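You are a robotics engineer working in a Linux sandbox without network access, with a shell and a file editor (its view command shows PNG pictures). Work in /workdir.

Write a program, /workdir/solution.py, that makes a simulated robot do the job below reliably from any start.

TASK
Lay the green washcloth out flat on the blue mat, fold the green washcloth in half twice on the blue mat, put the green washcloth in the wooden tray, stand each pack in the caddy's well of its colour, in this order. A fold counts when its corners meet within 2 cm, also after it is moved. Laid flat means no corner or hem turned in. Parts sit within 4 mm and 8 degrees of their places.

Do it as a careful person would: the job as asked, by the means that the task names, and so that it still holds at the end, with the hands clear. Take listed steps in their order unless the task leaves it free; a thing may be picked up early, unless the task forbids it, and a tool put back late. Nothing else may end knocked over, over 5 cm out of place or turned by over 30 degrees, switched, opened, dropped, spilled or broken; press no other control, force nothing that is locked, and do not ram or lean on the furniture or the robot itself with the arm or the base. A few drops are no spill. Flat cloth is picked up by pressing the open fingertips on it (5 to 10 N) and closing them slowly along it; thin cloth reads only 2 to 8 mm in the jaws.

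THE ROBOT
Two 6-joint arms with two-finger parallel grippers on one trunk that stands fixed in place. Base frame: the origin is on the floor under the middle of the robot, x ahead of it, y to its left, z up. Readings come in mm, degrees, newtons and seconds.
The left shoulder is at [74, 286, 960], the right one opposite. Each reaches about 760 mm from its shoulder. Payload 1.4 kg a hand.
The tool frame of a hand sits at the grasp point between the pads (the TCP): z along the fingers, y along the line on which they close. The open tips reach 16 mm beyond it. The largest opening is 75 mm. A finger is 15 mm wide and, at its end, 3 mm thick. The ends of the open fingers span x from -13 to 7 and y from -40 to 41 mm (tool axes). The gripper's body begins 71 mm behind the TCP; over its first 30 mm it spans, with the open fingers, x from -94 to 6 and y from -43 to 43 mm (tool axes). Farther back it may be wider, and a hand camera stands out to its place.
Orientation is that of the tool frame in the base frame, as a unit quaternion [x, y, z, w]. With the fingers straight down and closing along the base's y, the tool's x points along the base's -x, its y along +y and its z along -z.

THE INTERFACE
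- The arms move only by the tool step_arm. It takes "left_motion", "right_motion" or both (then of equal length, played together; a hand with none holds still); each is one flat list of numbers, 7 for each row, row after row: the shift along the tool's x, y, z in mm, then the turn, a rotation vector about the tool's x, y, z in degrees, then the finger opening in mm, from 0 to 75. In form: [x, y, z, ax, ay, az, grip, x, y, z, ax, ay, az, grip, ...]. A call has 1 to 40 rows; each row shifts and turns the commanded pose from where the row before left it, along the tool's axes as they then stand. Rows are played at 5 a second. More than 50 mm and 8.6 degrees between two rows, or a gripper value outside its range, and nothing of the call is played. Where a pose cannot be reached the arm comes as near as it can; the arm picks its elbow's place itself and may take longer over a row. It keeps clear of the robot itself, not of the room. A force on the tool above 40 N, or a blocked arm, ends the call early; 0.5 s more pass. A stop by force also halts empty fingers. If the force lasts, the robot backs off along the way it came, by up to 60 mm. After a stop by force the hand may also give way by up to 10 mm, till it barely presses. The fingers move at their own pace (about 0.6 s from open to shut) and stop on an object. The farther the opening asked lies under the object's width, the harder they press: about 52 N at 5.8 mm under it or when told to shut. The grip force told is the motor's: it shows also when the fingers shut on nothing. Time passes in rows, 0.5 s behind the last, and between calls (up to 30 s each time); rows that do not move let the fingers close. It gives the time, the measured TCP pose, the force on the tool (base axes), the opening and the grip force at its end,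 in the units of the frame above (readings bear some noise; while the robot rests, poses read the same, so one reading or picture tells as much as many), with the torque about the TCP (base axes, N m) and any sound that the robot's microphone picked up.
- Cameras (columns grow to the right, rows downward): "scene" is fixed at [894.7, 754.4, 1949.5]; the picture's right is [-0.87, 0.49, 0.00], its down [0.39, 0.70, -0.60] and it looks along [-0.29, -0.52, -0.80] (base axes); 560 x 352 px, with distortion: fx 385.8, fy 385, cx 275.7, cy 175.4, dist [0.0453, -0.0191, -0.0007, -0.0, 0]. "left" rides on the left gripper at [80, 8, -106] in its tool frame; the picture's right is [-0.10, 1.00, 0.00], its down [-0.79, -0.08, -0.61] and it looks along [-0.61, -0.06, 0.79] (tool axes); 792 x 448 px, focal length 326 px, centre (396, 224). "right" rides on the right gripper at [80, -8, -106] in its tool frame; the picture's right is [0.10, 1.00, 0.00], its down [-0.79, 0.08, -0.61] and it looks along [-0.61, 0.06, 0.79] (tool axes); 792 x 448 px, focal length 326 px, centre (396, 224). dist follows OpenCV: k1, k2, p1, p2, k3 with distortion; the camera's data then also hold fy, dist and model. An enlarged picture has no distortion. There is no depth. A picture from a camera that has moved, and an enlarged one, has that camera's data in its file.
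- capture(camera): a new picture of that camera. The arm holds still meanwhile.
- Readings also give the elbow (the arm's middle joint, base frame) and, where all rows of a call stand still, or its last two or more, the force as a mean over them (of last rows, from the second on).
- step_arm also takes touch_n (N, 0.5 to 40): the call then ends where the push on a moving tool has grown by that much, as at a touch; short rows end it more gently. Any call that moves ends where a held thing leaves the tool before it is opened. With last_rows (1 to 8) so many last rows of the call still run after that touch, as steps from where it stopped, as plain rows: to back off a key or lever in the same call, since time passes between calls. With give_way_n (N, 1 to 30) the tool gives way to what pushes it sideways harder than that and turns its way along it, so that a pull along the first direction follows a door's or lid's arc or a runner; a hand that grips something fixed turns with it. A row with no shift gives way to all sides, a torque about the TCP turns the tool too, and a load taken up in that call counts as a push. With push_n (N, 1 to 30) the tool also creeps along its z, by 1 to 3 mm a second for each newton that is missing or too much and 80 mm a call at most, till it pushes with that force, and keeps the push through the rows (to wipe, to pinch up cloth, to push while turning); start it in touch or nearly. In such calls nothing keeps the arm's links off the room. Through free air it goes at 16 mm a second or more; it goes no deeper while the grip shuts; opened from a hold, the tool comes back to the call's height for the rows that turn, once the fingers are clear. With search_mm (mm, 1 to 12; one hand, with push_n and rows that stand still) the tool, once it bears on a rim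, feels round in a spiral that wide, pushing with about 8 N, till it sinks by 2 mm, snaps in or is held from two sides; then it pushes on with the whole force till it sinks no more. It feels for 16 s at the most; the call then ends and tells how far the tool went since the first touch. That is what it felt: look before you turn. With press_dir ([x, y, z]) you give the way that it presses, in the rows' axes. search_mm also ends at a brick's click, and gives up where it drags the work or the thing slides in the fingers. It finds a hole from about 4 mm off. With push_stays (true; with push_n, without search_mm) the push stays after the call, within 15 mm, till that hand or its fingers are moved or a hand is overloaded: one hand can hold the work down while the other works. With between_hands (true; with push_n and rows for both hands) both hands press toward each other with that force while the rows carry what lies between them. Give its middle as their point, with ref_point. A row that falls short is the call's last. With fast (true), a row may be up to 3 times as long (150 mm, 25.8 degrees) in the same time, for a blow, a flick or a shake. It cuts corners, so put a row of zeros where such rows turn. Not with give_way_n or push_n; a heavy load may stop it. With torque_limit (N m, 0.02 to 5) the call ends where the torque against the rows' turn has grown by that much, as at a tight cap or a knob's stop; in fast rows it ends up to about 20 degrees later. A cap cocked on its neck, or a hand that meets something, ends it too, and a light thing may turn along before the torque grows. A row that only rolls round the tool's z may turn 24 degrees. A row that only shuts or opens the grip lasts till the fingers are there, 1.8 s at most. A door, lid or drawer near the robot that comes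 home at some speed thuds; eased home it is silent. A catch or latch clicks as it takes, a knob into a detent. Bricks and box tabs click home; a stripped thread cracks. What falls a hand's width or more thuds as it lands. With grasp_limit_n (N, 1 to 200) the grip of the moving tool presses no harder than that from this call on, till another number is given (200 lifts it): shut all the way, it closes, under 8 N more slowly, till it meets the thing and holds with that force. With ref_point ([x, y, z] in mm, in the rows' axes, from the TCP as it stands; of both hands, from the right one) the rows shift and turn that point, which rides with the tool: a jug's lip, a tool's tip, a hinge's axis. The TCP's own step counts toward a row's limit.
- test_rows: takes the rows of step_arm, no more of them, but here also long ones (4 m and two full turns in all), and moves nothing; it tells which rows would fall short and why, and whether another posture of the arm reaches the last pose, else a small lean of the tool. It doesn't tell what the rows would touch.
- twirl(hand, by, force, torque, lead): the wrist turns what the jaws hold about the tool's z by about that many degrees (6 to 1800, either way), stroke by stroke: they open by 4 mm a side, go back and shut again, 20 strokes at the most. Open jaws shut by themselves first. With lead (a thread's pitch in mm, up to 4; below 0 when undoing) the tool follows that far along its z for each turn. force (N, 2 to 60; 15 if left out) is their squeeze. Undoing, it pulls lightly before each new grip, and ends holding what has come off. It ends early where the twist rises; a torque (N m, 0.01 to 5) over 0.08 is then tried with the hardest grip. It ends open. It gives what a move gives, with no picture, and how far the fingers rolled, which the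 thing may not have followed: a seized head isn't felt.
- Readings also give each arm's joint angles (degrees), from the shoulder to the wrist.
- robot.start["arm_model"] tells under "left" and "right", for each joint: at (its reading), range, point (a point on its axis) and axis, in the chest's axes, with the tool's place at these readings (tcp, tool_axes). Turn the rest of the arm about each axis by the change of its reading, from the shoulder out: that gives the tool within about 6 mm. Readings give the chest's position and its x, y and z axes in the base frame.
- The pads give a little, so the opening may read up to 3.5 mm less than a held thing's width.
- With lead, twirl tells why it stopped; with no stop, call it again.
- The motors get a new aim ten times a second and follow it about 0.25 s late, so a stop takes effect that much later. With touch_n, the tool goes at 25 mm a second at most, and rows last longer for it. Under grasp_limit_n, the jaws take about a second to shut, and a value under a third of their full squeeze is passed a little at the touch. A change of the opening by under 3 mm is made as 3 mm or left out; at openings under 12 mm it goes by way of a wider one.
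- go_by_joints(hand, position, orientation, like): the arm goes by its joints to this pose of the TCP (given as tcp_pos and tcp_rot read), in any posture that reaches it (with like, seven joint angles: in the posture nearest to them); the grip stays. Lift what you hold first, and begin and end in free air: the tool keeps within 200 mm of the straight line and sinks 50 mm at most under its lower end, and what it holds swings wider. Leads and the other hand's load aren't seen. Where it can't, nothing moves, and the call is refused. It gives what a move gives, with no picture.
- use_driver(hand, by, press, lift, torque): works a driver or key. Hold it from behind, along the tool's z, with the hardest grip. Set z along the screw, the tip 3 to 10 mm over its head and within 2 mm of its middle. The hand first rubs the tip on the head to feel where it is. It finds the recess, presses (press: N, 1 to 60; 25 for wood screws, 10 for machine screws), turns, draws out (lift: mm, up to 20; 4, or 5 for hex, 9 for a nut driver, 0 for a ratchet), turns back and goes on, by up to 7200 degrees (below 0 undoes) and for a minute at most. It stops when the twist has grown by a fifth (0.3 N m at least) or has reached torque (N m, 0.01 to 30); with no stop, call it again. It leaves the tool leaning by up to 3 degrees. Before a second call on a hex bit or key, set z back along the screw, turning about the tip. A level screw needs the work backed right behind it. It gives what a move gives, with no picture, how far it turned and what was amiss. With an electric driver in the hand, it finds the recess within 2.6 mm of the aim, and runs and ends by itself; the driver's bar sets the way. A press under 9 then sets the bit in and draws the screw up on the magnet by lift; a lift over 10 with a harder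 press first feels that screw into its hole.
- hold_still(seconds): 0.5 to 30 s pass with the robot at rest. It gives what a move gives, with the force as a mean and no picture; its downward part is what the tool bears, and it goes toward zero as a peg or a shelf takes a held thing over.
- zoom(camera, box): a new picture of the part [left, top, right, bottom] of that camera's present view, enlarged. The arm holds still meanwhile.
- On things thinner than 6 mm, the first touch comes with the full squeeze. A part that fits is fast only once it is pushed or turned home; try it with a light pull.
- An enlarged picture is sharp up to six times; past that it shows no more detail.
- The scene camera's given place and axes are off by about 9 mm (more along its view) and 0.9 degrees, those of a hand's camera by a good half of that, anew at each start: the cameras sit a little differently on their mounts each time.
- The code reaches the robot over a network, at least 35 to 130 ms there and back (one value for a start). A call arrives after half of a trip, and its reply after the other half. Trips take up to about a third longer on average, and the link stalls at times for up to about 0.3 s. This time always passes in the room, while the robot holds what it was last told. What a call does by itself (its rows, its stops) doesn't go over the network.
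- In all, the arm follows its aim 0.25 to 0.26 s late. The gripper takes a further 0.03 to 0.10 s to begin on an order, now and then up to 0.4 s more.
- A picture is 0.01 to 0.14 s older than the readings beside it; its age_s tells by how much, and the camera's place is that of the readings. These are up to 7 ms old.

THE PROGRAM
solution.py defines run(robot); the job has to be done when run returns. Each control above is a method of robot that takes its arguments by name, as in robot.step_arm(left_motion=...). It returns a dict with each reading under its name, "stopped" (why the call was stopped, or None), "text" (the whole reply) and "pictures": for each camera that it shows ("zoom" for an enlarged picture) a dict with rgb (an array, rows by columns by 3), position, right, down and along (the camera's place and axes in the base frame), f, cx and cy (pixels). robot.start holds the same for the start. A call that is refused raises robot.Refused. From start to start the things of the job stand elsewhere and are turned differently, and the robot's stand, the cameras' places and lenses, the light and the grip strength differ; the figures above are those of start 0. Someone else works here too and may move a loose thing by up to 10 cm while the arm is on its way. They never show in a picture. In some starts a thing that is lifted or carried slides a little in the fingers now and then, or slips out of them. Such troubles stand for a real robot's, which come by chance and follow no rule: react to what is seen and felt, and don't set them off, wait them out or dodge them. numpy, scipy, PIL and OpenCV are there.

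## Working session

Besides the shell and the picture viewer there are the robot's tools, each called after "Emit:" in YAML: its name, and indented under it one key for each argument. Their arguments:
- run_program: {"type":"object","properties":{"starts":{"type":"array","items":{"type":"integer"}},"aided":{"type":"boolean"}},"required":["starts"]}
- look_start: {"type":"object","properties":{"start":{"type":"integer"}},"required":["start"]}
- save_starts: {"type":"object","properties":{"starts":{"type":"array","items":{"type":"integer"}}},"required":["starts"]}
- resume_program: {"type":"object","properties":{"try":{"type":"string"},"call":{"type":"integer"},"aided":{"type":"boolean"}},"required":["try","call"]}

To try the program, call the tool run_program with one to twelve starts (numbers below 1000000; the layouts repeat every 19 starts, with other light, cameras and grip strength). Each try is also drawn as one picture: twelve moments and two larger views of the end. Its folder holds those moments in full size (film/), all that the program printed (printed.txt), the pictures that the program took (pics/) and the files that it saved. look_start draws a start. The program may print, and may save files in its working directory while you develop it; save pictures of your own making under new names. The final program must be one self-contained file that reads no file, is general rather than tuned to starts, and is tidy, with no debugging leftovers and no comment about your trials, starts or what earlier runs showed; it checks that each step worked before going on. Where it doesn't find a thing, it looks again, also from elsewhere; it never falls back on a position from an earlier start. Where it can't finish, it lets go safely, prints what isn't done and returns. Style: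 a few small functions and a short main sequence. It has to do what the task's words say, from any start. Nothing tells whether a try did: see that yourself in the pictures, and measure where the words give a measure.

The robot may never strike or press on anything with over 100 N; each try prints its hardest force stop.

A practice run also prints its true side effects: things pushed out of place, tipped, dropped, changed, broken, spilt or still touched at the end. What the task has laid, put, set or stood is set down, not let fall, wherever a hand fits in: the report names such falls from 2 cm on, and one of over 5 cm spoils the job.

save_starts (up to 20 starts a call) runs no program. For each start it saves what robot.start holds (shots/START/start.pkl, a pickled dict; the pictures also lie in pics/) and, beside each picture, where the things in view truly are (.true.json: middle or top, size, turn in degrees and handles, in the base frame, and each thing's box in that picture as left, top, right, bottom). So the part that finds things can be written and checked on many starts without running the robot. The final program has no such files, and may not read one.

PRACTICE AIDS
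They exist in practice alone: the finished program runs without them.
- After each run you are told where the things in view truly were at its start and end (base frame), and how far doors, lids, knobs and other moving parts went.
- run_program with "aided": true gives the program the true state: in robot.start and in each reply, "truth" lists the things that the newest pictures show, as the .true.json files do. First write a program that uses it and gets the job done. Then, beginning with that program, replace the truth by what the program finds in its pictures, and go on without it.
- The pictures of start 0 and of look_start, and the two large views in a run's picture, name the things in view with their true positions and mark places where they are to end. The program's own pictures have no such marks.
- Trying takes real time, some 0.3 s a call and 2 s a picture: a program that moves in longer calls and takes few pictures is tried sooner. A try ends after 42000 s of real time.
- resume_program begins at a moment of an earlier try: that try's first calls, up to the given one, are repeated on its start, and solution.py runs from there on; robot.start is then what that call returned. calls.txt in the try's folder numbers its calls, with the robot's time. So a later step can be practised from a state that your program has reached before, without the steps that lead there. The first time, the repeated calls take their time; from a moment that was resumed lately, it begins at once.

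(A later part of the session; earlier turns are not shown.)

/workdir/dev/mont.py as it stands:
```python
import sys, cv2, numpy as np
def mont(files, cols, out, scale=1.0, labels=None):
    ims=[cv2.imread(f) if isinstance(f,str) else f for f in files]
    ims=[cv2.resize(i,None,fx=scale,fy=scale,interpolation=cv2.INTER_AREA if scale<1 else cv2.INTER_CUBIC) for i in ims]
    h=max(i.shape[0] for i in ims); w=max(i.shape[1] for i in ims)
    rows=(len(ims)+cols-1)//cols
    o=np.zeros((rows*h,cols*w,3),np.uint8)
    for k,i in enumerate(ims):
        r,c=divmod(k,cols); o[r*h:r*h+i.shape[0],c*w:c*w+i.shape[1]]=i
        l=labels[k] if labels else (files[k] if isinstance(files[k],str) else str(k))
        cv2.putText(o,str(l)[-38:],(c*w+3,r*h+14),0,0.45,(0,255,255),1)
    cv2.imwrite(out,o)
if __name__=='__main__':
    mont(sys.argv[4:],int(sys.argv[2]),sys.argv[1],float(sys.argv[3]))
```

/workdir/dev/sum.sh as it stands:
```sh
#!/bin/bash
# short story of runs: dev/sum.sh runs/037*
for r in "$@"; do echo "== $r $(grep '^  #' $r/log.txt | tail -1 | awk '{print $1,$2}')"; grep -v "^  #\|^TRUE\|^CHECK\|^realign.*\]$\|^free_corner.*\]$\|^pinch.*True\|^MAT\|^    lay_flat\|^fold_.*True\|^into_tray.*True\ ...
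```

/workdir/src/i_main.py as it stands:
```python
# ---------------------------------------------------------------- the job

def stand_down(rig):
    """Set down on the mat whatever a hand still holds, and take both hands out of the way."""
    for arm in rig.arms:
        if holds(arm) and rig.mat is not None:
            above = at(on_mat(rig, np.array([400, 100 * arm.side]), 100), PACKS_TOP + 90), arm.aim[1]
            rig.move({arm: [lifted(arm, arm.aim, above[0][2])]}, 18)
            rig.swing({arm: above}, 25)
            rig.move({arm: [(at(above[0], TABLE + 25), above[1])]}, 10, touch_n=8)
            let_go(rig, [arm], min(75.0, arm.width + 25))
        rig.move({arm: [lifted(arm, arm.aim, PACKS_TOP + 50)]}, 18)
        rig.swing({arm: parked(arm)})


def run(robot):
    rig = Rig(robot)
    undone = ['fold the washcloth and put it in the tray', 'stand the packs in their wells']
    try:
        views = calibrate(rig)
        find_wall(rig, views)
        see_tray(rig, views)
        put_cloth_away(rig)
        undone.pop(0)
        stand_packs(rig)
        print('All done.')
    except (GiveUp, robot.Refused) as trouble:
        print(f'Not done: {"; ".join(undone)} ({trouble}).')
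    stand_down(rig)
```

```bash
cd /workdir; dev/sum.sh runs/037*
```

```text
== runs/037_start0 #374 t=743.6
SEE 1 S([519.1, 227.9] [196.2, 220.3] yaw 2.6 a 0.48 u 0) v2 lack 64.9 fill 0.713 [762.0, 744.0, 750.0, 744.0] 0.42 spread 229
drag (left ([517.3, 136.5] R(-49,3)) ([556.3, -129.9, 783.5] R(-66,48))) -> True
SEE 2 S([558.3, 22.2] [271.3, 257.7] yaw -38.7 a 0.84 u 0) v2 lack 74.4 fill 0.779 [744.0, 745.0, 759.0, 745.0] 0.82 spread 363
lay_by_hem ({left:([537.9, 181.2] R(-51,6)) right:([406.9, 0.5] R(-21,0))} 216) -> True
SEE 3 S([500.8, -84.8] [259.2, 260.5] yaw -2.8 a 0.98 u 0) v2 lack 18.1 fill 0.941 [746.0, 745.0, 747.0, 744.0] 0.96 spread 363
lay_by_hem ({left:([393.9, 30.5] R(-15,0)) right:([392.7, -179.7] R(15,0))} 212) -> True
SEE 4 S([494.7, -67.2] [265.0, 258.8] yaw 5.6 a 1.01 u 0) v2 lack 8.4 fill 0.954 [745.0, 745.0, 747.0, 744.0] 1.0 spread 367
drag (left ([373.1, 28.6] R(-40,0)) ([472.2, 300.3, 784.0] R(-85,0))) -> True
SEE 5 S([480.1, 150.5] [261.8, 267.6] yaw -41.0 a 0.99 u 0) v2 lack 37.7 fill 0.910 [757.0, 744.0, 747.0, 696.0] 0.97 spread 363
drag (right ([489.1, -11.7] R(-265,9)) ([561.1, -140.8, 784.0] R(-241,0))) -> True
SEE 6 S([517.3, 4.1] [278.9, 264.5] yaw -26.9 a 0.97 u 0) v2 lack 28.9 fill 0.850 [745.0, 745.0, 759.0, 742.0] 0.95 spread 367
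lay_by_hem ({left:([459.9, 160.5] R(-38,0)) right:([371.3, -46.5] R(-8,0))} 216) -> True
SEE 7 S([505.9, -72.8] [258.1, 259.8] yaw 0.1 a 0.97 u 0) v2 lack 14.1 fill 0.932 [744.0, 745.0, 748.0, 744.0] 0.96 spread 355
lay_by_hem ({left:([397.8, 35.5] R(-16,0)) right:([394.1, -177.8] R(14,0))} 216) -> True
SEE 8 S([494.8, -62.7] [255.2, 259.7] yaw 5.5 a 0.95 u 0) v2 lack 18.2 fill 0.920 [744.0, 745.0, 748.0, 744.0] 0.93 spread 354
drag (left ([389.7, 34.0] R(-43,0)) ([472.2, 300.3, 784.0] R(-88,0))) -> True
SEE 9 S([479.1, 155.8] [254.9, 281.4] yaw -39.2 a 0.92 u 0) v2 lack 42.1 fill 0.827 [765.0, 744.0, 746.0, 705.0] 0.9 spread 363
drag (left ([486.1, -8.5] R(-84,15)) ([555.5, -130.9, 783.9] R(-60,45))) -> True
SEE 10 S([527.9, -7.1] [299.4, 261.2] yaw -30.2 a 0.96 u 0) v2 lack 39.1 fill 0.791 [744.0, 745.0, 772.0, 743.0] 0.93 spread 362
lay_by_hem ({left:([470.0, 156.0] R(-39,0)) right:([379.2, -50.2] R(-9,0))} 216) -> True
SEE 11 S([502.1, -72.3] [258.0, 262.3] yaw -0.0 a 1.00 u 0) v2 lack 9.0 fill 0.954 [747.0, 745.0, 748.0, 744.0] 0.99 spread 360
free_corner (134.98) -> None
free_corner (-135.02) -> None
    fold_once D(-6,126|759) C(6,123|744) B(11,-129|744) A(-12,-121|761)
SEE 12 S([464.2, -67.7] [126.1, 266.0] yaw -0.0 a 0.49 u 0) v2 lack 8.9 fill 0.944 [759.0, 744.0, 744.0, 761.0] 0.48 spread 256
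fold_again  -> False
    fold_again D(-6,126|759) C(6,123|744) B(11,-129|744) A(-12,-121|761)
SEE 13 S([465.5, -67.7] [127.3, 266.0] yaw -0.0 a 0.49 u 0) v2 lack 9.0 fill 0.936 [759.0, 744.0, 744.0, 761.0] 0.48 spread 256
fold_again  -> False
    fold_again D(-6,126|759) C(6,123|744) B(11,-129|744) A(-12,-121|761)
SEE 14 S([465.1, -67.6] [127.9, 266.1] yaw -0.0 a 0.49 u 0) v2 lack 9.5 fill 0.932 [759.0, 744.0, 744.0, 761.0] 0.48 spread 256
fold_again  -> False
    fold_again D(-6,126|759) C(6,123|744) B(11,-129|744) A(-12,-121|761)
SEE 15 S([466.0, -67.7] [126.1, 266.2] yaw -0.1 a 0.49 u 0) v2 lack 8.2 fill 0.946 [759.0, 744.0, 744.0, 761.0] 0.48 spread 256
fold_again  -> False
    fold_again D(-6,126|759) C(6,123|744) B(12,-129|744) A(-11,-121|761)
SEE 16 S([465.0, -67.7] [127.5, 266.3] yaw -0.2 a 0.49 u 0) v2 lack 9.9 fill 0.930 [759.0, 744.0, 744.0, 761.0] 0.48 spread 256
fold_again  -> False
    fold_again D(-6,126|759) C(6,123|744) B(12,-129|744) A(-11,-121|761)
SEE 17 S([464.3, -67.5] [126.3, 265.7] yaw -0.0 a 0.49 u 0) v2 lack 9.5 fill 0.940 [759.0, 744.0, 744.0, 761.0] 0.48 spread 256
fold_again  -> False
    fold_again D(-6,126|759) C(6,123|744) B(11,-129|744) A(-12,-121|761)
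SEE 18 S([464.5, -67.6] [126.5, 266.0] yaw -0.0 a 0.49 u 0) v2 lack 9.6 fill 0.938 [759.0, 744.0, 744.0, 761.0] 0.48 spread 256
fold_again  -> False
    fold_again D(-6,126|759) C(6,123|744) B(11,-129|744) A(-12,-121|761)
SEE 19 S([465.7, -67.7] [126.8, 266.0] yaw -0.0 a 0.49 u 0) v2 lack 8.6 fill 0.939 [759.0, 744.0, 744.0, 761.0] 0.48 spread 256
fold_again  -> False
    fold_again D(-6,126|759) C(6,123|744) B(11,-129|744) A(-12,-121|761)
SEE 20 S([464.8, -67.6] [127.2, 266.3] yaw -0.2 a 0.49 u 0) v2 lack 9.8 fill 0.935 [759.0, 744.0, 744.0, 761.0] 0.48 spread 256
fold_again  -> False
    fold_again D(-6,126|759) C(6,123|744) B(12,-129|744) A(-11,-121|761)
SEE 21 S([464.5, -67.6] [126.7, 266.2] yaw -0.1 a 0.49 u 0) v2 lack 9.7 fill 0.938 [759.0, 744.0, 744.0, 761.0] 0.48 spread 256
    fold_again D(-9,39|760) C(-1,36|744) B(-33,-121|784) A(44,46|759)
SEE 22 S([455.5, -48.8] [136.8, 215.2] yaw -8.4 a 0.32 u 0) v2 lack 61.9 fill 0.702 [760.0, 744.0, 784.0, 759.0] 0.33 spread 184
SEE 23 S([457.8, -53.0] [142.5, 223.9] yaw -8.3 a 0.35 u 0) v2 lack 64.4 fill 0.706 [760.0, 744.0, 784.0, 759.0] 0.33 spread 184
drag (left ([506.2, 34.5] R(-132,0)) ([472.2, 300.3, 784.0] R(-87,0))) -> True
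SEE 24 S([484.5, 199.9] [143.9, 228.3] yaw 34.8 a 0.36 u 0) v2 lack 63.7 fill 0.710 [754.0, 743.0, 786.0, 755.0] 0.34 spread 183
drag (right ([490.8, 101.5] R(53,27)) ([561.4, -142.4, 784.6] R(-262,6))) -> True
SEE 25 S([568.0, -39.7] [133.7, 284.1] yaw 36.4 a 0.41 u 0) v2 lack 92.4 fill 0.695 [754.0, 744.0, 776.0, 758.0] 0.37 spread 234
drag (left ([465.6, 19.1] R(-1,6)) ([472.2, 300.3, 784.0] R(-46,0))) -> True
SEE 26 S([503.0, 212.7] [140.0, 252.4] yaw -9.7 a 0.37 u 0) v4 lack 89.1 fill 0.683 [762.0, 743.0, 775.0, 769.0] 0.34 spread 222
drag (right ([438.0, 119.8] R(33,21)) ([560.6, -143.2, 784.8] R(78,9))) -> True
SEE 27 S([575.1, -48.6] [138.2, 281.2] yaw 31.7 a 0.41 u 0) v2 lack 102.4 fill 0.674 [757.0, 744.0, 770.0, 761.0] 0.38 spread 241
Traceback (most recent call last):
  File "solution.py", line 2012, in run
    put_cloth_away(rig); stand_down(rig); print('done')
    ~~~~~~~~~~~~~~^^^^^
  File "solution.py", line 1337, in put_cloth_away
    done, cloth = 0, lay_flat(rig)
                     ~~~~~~~~^^^^^
  File "solution.py", line 2004, in g
    n[0]+=1; save(rig,'%s%d'%(name,n[0]),args=[x.__dict__ for x in a]); r=f(rig,*a,**k); layers(rig,name,getattr(a[0],'yaw',0) if 
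                                                                          ~^^^^^^^^^^^^
  File "solution.py", line 1171, in lay_flat
    drag(rig, *plan[1:], high=areas[-1] < 0.33 or attempt % 3 == 2 and areas[-1] < 0.62)
    ~~~~^^^^^^^^^^^^^^^^^^^^^^^^^^^^^^^^^^^^^^^^^^^^^^^^^^^^^^^^^^^^^^^^^^^^^^^^^^^^^^^^
  File "solution.py", line 1938, in g
    r = f(*a, **k); log(name, _brief([x for x in a if _brief(x).strip('(). ')]), '->', _brief(r)); return r
  File "solution.py", line 1148, in drag
    let_go(rig, [arm])
    ~~~~~~^^^^^^^^^^^^
  File "solution.py", line 838, in let_go
    rig.move({arm: [shifted(arm.aim, UP * 25), shifted(arm.aim, UP * max(30, HOVER + 35 - arm.tip[2]))] for arm in arms}, 15)
    ~~~~~~~~^^^^^^^^^^^^^^^^^^^^^^^^^^^^^^^^^^^^^^^^^^^^^^^^^^^^^^^^^^^^^^^^^^^^^^^^^^^^^^^^^^^^^^^^^^^^^^^^^^^^^^^^^^^^^^^^^
  File "solution.py", line 345, in move
    return self.follow(paths, rest, **options)
           ~~~~~~~~~~~^^^^^^^^^^^^^^^^^^^^^^^^
  File "solution.py", line 332, in follow
    return self.play(rows, **options)
           ~~~~~~~~~^^^^^^^^^^^^^^^^^
  File "solution.py", line 1987, in play
    if time.time() - t0 > seconds: raise RuntimeError('time limit')
                                   ^^^^^^^^^^^^^^^^^^^^^^^^^^^^^^^^
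RuntimeError: time limit

  #117 t=273.3 rt=35.5 step_arm 13  the measured one
  #134 t=307.5 rt=15.8 step_arm 13  the measured one
== runs/037_start1 #149 t=278.2
SEE 1 S([317.2, 279.2] [210.4, 249.8] yaw -2.6 a 0.55 u 0) v2 lack 72.3 fill 0.681 [746.0, 746.0, 743.0, 743.0] 0.51 spread 250
drag (right ([255.5, 178.1] R(71,12)) ([465.1, -86.9, 784.0] R(-244,0))) -> True
SEE 2 S([422.5, 56.0] [271.0, 258.6] yaw -26.4 a 0.83 u 0) v2 lack 83.9 fill 0.767 [744.0, 744.0, 756.0, 744.0] 0.81 spread 364
lay_by_hem ({left:([367.8, 207.5] R(-39,0)) right:([278.8, 2.5] R(-9,0))} 216) -> True
SEE 3 S([417.5, -22.9] [262.0, 257.0] yaw -2.7 a 1.00 u 0) v2 lack 8.2 fill 0.960 [744.0, 746.0, 744.0, 744.0] 0.99 spread 361
free_corner (132.26) -> None
free_corner (-137.74) -> None
    fold_once D(1,123|750) C(-5,125|745) B(2,-128|744) A(2,-120|749)
SEE 4 S([388.9, -18.8] [133.7, 266.0] yaw -1.0 a 0.52 u 0) v2 lack 10.0 fill 0.937 [750.0, 745.0, 744.0, 749.0] 0.52 spread 253
    fold_again D(-0,-5|750) C(-7,-6|745) B(2,-0|762) A(6,11|760)
SEE 5 S([387.9, 45.7] [132.6, 138.3] yaw -2.3 a 0.27 u 0) v3 lack 10.0 fill 0.944 [750.0, 745.0, 762.0, 760.0] 0.27 spread 21
    into_tray D(10,-1|759) C(-6,3|752) B(1,-6|774) A(-5,4|763)
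SEE 6 S([645.9, 260.6] [134.1, 150.8] yaw -12.5 a 0.28 u 0) v1 lack 14.2 fill 0.886 [759.0, 752.0, 774.0, 763.0] 0.26 spread 16
  #64 t=134.0 rt=37.9 step_arm 13  the measured one
== runs/037_start6 #317 t=732.6
SEE 1 S([442.7, 360.9] [185.3, 208.4] yaw 21.3 a 0.40 u 0) v2 lack 56.4 fill 0.675 [766.0, 743.0, 747.0, 763.0] 0.36 spread 230
drag (left ([487.0, 285.4] R(-25,0)) ([499.8, -54.8, 785.3] R(-70,21))) -> True
SEE 2 S([465.1, 92.9] [264.0, 260.6] yaw -37.1 a 0.66 u 0) v2 lack 138.0 fill 0.622 [746.0, 747.0, 754.0, 767.0] 0.66 spread 364
lay_by_hem ({left:([424.4, 145.2] R(5,0)) right:([489.3, -67.8] R(35,6))} 216) -> True
SEE 3 S([413.2, 40.0] [261.6, 260.0] yaw 16.8 a 0.89 u 0) v4 lack 59.3 fill 0.845 [744.0, 746.0, 747.0, 760.0] 0.87 spread 355
lay_by_hem ({left:([329.4, 123.8] R(-12,0)) right:([337.9, -96.4] R(18,0))} 216) -> True
SEE 4 S([425.5, 19.9] [256.2, 260.1] yaw 13.0 a 0.89 u 0) v3 lack 60.1 fill 0.860 [744.0, 746.0, 747.0, 757.0] 0.88 spread 350
drag (left ([500.3, 152.2] R(62,0)) ([412.7, 399.2, 784.0] R(-253,0))) -> True
SEE 5 S([425.9, 240.6] [263.8, 262.1] yaw -38.5 a 0.88 u 0) v4 lack 69.4 fill 0.818 [747.0, 743.0, 745.0, 752.0] 0.84 spread 367
lay_by_hem ({left:([315.6, 272.3] R(20,0)) right:([444.5, 81.1] R(50,18))} 216) -> True
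SEE 6 S([425.9, 26.5] [259.0, 259.5] yaw 12.2 a 0.90 u 0) v3 lack 63.9 fill 0.867 [748.0, 745.0, 745.0, 753.0] 0.9 spread 356
lay_by_hem ({left:([354.5, 117.5] R(-17,0)) right:([340.9, -107.6] R(13,0))} 216) -> True
SEE 7 S([422.6, 30.3] [257.7, 262.0] yaw 13.5 a 0.90 u 0) v4 lack 56.9 fill 0.864 [747.0, 745.0, 744.0, 756.0] 0.89 spread 352
drag (left ([495.3, 164.3] R(64,0)) ([412.7, 399.2, 784.0] R(-251,0))) -> True
SEE 8 S([418.2, 239.6] [279.6, 249.5] yaw -42.8 a 0.85 u 0) v4 lack 69.2 fill 0.788 [757.0, 743.0, 744.0, 752.0] 0.82 spread 366
lay_by_hem ({left:([314.0, 274.0] R(19,0)) right:([436.4, 80.0] R(49,15))} 216) -> True
SEE 9 S([424.9, 28.6] [258.2, 260.1] yaw 12.0 a 0.90 u 0) v3 lack 62.1 fill 0.862 [749.0, 745.0, 744.0, 754.0] 0.89 spread 354
lay_by_hem ({left:([352.6, 116.9] R(-17,0)) right:([339.9, -102.9] R(13,0))} 216) -> True
SEE 10 S([418.3, 31.7] [258.5, 260.7] yaw 15.4 a 0.90 u 0) v3 lack 60.7 fill 0.858 [749.0, 745.0, 744.0, 757.0] 0.88 spread 352
drag (left ([482.5, 165.5] R(69,0)) ([412.7, 399.2, 784.0] R(-253,0))) -> True
SEE 11 S([415.7, 242.7] [241.6, 280.4] yaw 44.4 a 0.83 u 0) v4 lack 68.5 fill 0.786 [764.0, 743.0, 744.0, 753.0] 0.79 spread 364
drag (left ([429.6, 85.2] R(-87,0)) ([499.2, -55.0, 785.3] R(-64,21))) -> True
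SEE 12 S([454.1, 77.4] [258.9, 281.7] yaw -23.6 a 0.88 u 0) v2 lack 80.4 fill 0.776 [747.0, 745.0, 769.0, 753.0] 0.85 spread 363
drag (left ([401.3, 235.7] R(-68,0)) ([412.7, 399.2, 784.0] R(-94,0))) -> True
SEE 13 S([420.5, 238.3] [249.8, 276.5] yaw 44.4 a 0.83 u 0) v2 lack 67.8 fill 0.774 [764.0, 743.0, 748.0, 753.0] 0.79 spread 367
drag (left ([422.6, 371.2] R(89,0)) ([412.7, 399.2, 784.0] R(-251,0))) -> True
SEE 14 S([406.9, 267.9] [287.8, 237.3] yaw -44.6 a 0.78 u 0) v2 lack 85.3 fill 0.737 [773.0, 743.0, 745.0, 752.0] 0.74 spread 366
drag (left ([425.7, 106.6] R(-87,0)) ([499.3, -54.9, 785.3] R(-65,21))) -> True
SEE 15 S([450.9, 87.4] [257.8, 281.7] yaw -23.7 a 0.88 u 0) v2 lack 81.8 fill 0.784 [746.0, 745.0, 762.0, 753.0] 0.86 spread 367
drag (right ([398.1, 245.5] R(81,42)) ([501.7, -60.1, 784.0] R(-234,0))) -> True
SEE 16 S([521.7, -87.9] [228.2, 235.4] yaw 3.3 a 0.58 u 0) v2 lack 69.8 fill 0.696 [762.0, 745.0, 747.0, 755.0] 0.58 spread 251
Traceback (most recent call last):
  File "solution.py", line 2012, in run
    put_cloth_away(rig); stand_down(rig); print('done')
    ~~~~~~~~~~~~~~^^^^^
  File "solution.py", line 1331, in put_cloth_away
    done, cloth = 0, lay_flat(rig)
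                     ~~~~~~~~^^^^^
  File "solution.py", line 2004, in g
    n[0]+=1; save(rig,'%s%d'%(name,n[0]),args=[x.__dict__ for x in a]); r=f(rig,*a,**k); layers(rig,name,getattr(a[0],'yaw',0) if 
                                                                          ~^^^^^^^^^^^^
  File "solution.py", line 1171, in lay_flat
    drag(rig, *plan[1:], high=areas[-1] < 0.33 or attempt % 3 == 2 and areas[-1] < 0.62)
    ~~~~^^^^^^^^^^^^^^^^^^^^^^^^^^^^^^^^^^^^^^^^^^^^^^^^^^^^^^^^^^^^^^^^^^^^^^^^^^^^^^^^
  File "solution.py", line 1938, in g
    r = f(*a, **k); log(name, _brief([x for x in a if _brief(x).strip('(). ')]), '->', _brief(r)); return r
  File "solution.py", line 1145, in drag
    if not (rig.move({arm: [tip_pose(point, TABLE + (240 if high else 28), R)]}) and rig.swing({arm: last}, 25, 0)):
            ~~~~~~~~^^^^^^^^^^^^^^^^^^^^^^^^^^^^^^^^^^^^^^^^^^^^^^^^^^^^^^^^^^^^
  File "solution.py", line 345, in move
    return self.follow(paths, rest, **options)
           ~~~~~~~~~~~^^^^^^^^^^^^^^^^^^^^^^^^
  File "solution.py", line 332, in follow
    return self.play(rows, **options)
           ~~~~~~~~~^^^^^^^^^^^^^^^^^
  File "solution.py", line 1987, in play
    if time.time() - t0 > seconds: raise RuntimeError('time limit')
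                                   ^^^^^^^^^^^^^^^^^^^^^^^^^^^^^^^^
RuntimeError: time limit

  #63 t=114.1 rt=18.3 step_arm 13  the measured one
  #120 t=264.9 rt=25.5 step_arm 13  the measured one
  #139 t=311.3 rt=19.4 step_arm 13  the measured one
  #180 t=414.1 rt=16.5 step_arm 13  the measured one
== runs/037_start9 #61 t=92.2
Traceback (most recent call last):
  File "solution.py", line 2011, in run
    rig.off=rig.mat[:2]-np.array(T['blue mat']['top'][:2]); see_tray(rig,views); log('MAT',rig.mat,'TRAY',_brief(rig.tray),T['wood
                                                            ~~~~~~~~^^^^^^^^^^^
  File "solution.py", line 1018, in see_tray
    raise GiveUp('the wooden tray was not found')
<run_path>.GiveUp: the wooden tray was not found
```

```bash
cd /workdir
sed -i 's/\^into_tray.\*True"/^into_tray.*True\\|^Traceback\\|^  File\\|^    [^fi]\\|^    if\\|^$"/; s/; grep -h "stopped in.*done$/; grep -h "stopped in\\|short" $r\/log.txt | grep -v "step_arm 13 .*held thing" | sed -e "s\/ l:.*w[0-9][0-9.]* \/ \/; s\/ r:.*w[0-9][0-9.]* \/ \/" | cut -c1-150; done/' dev/sum.sh; cat dev/sum.sh | tail -1 | cut -c1-600; python dev/mont.py /tmp/m.png 4 0.95 runs/037_start6/t_0[1-8].png runs/037_start6/t_1[2-5].png
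```

```text
for r in "$@"; do echo "== $r $(grep '^  #' $r/log.txt | tail -1 | awk '{print $1,$2}')"; grep -v "^  #\|^TRUE\|^CHECK\|^realign.*\]$\|^free_corner.*\]$\|^pinch.*True\|^MAT\|^    lay_flat\|^fold_.*True\|^into_tray.*True\|^Traceback\|^  File\|^    [^fi]\|^    if\|^$" $r/log.txt | sed -e 's/ views / v/; s/\[\[.*\]\] //; s/(S([^)]*))//' | cut -c1-${W:-130}; grep -h "stopped in\|short" $r/log.txt | grep -v "step_arm 13 .*held thing" | sed -e "s/ l:.*w[0-9][0-9.]* / /; s/ r:.*w[0-9][0-9.]* / /" | cut -c1-150; done
```

View /tmp/m.png

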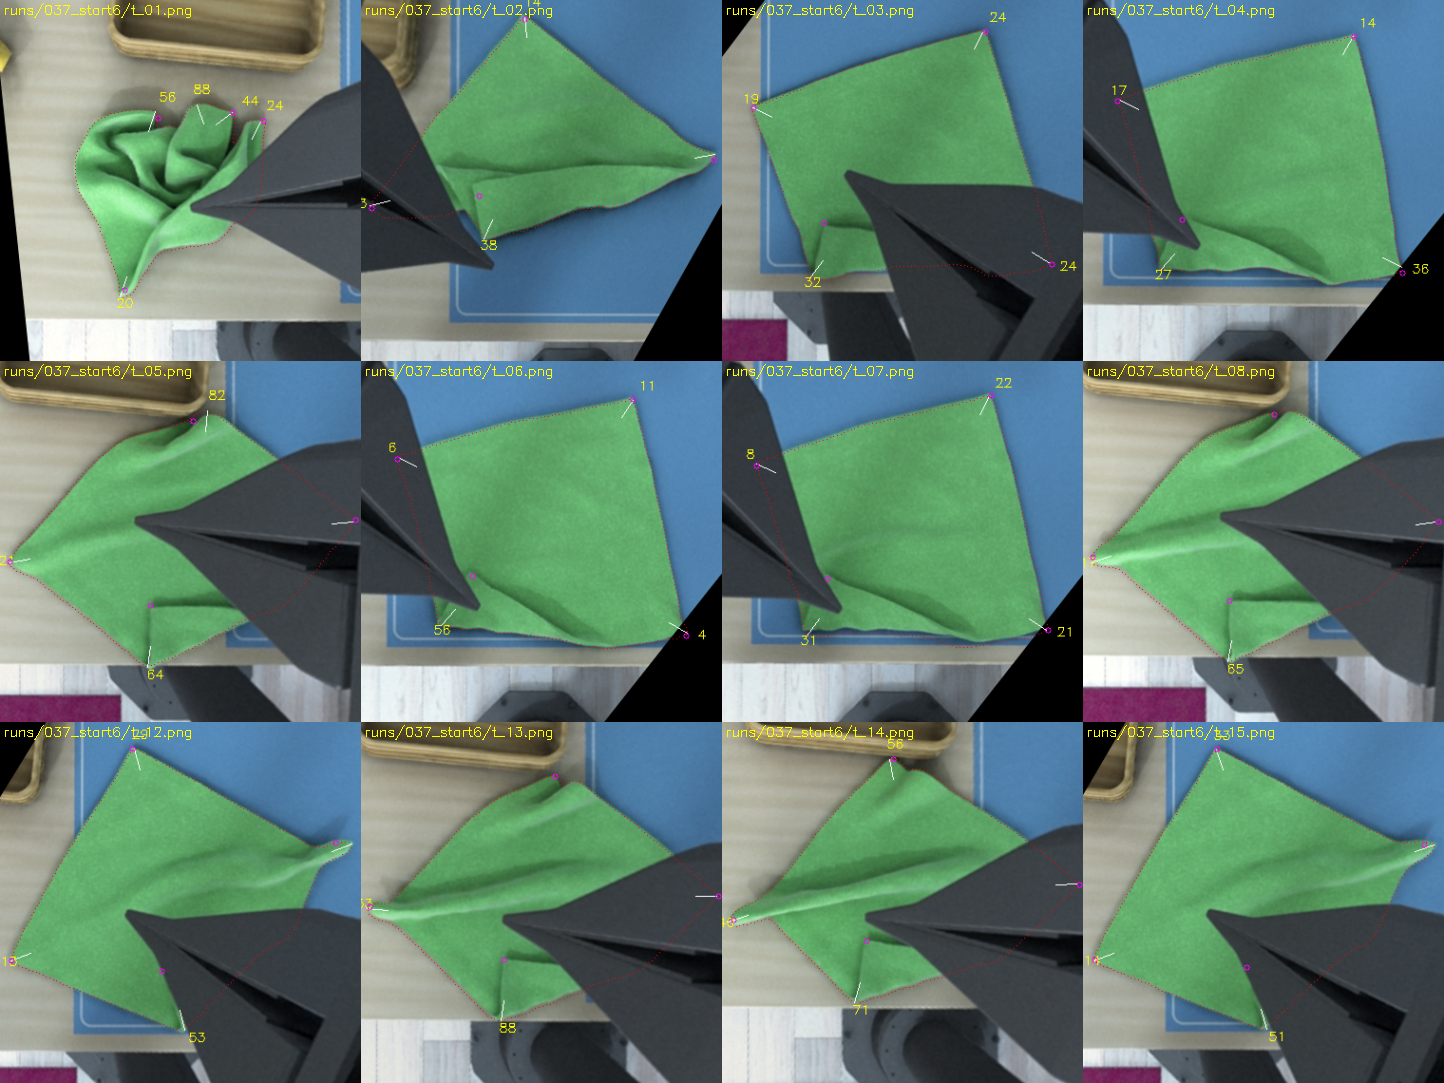

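```bash
cd /workdir; ls; wc -l src/*.py
```

```text
__pycache__
dev
pics
runs
shots
solution.py
src
start0
  414 src/a_core.py
  181 src/b_calib.py
   91 src/c_room.py
   89 src/c_sight.py
   92 src/d_pinch.py
  193 src/e_clothsight.py
  282 src/f_cloth.py
  218 src/g_packsight.py
  277 src/h_packs.py
   29 src/i_main.py
 1866 total
```

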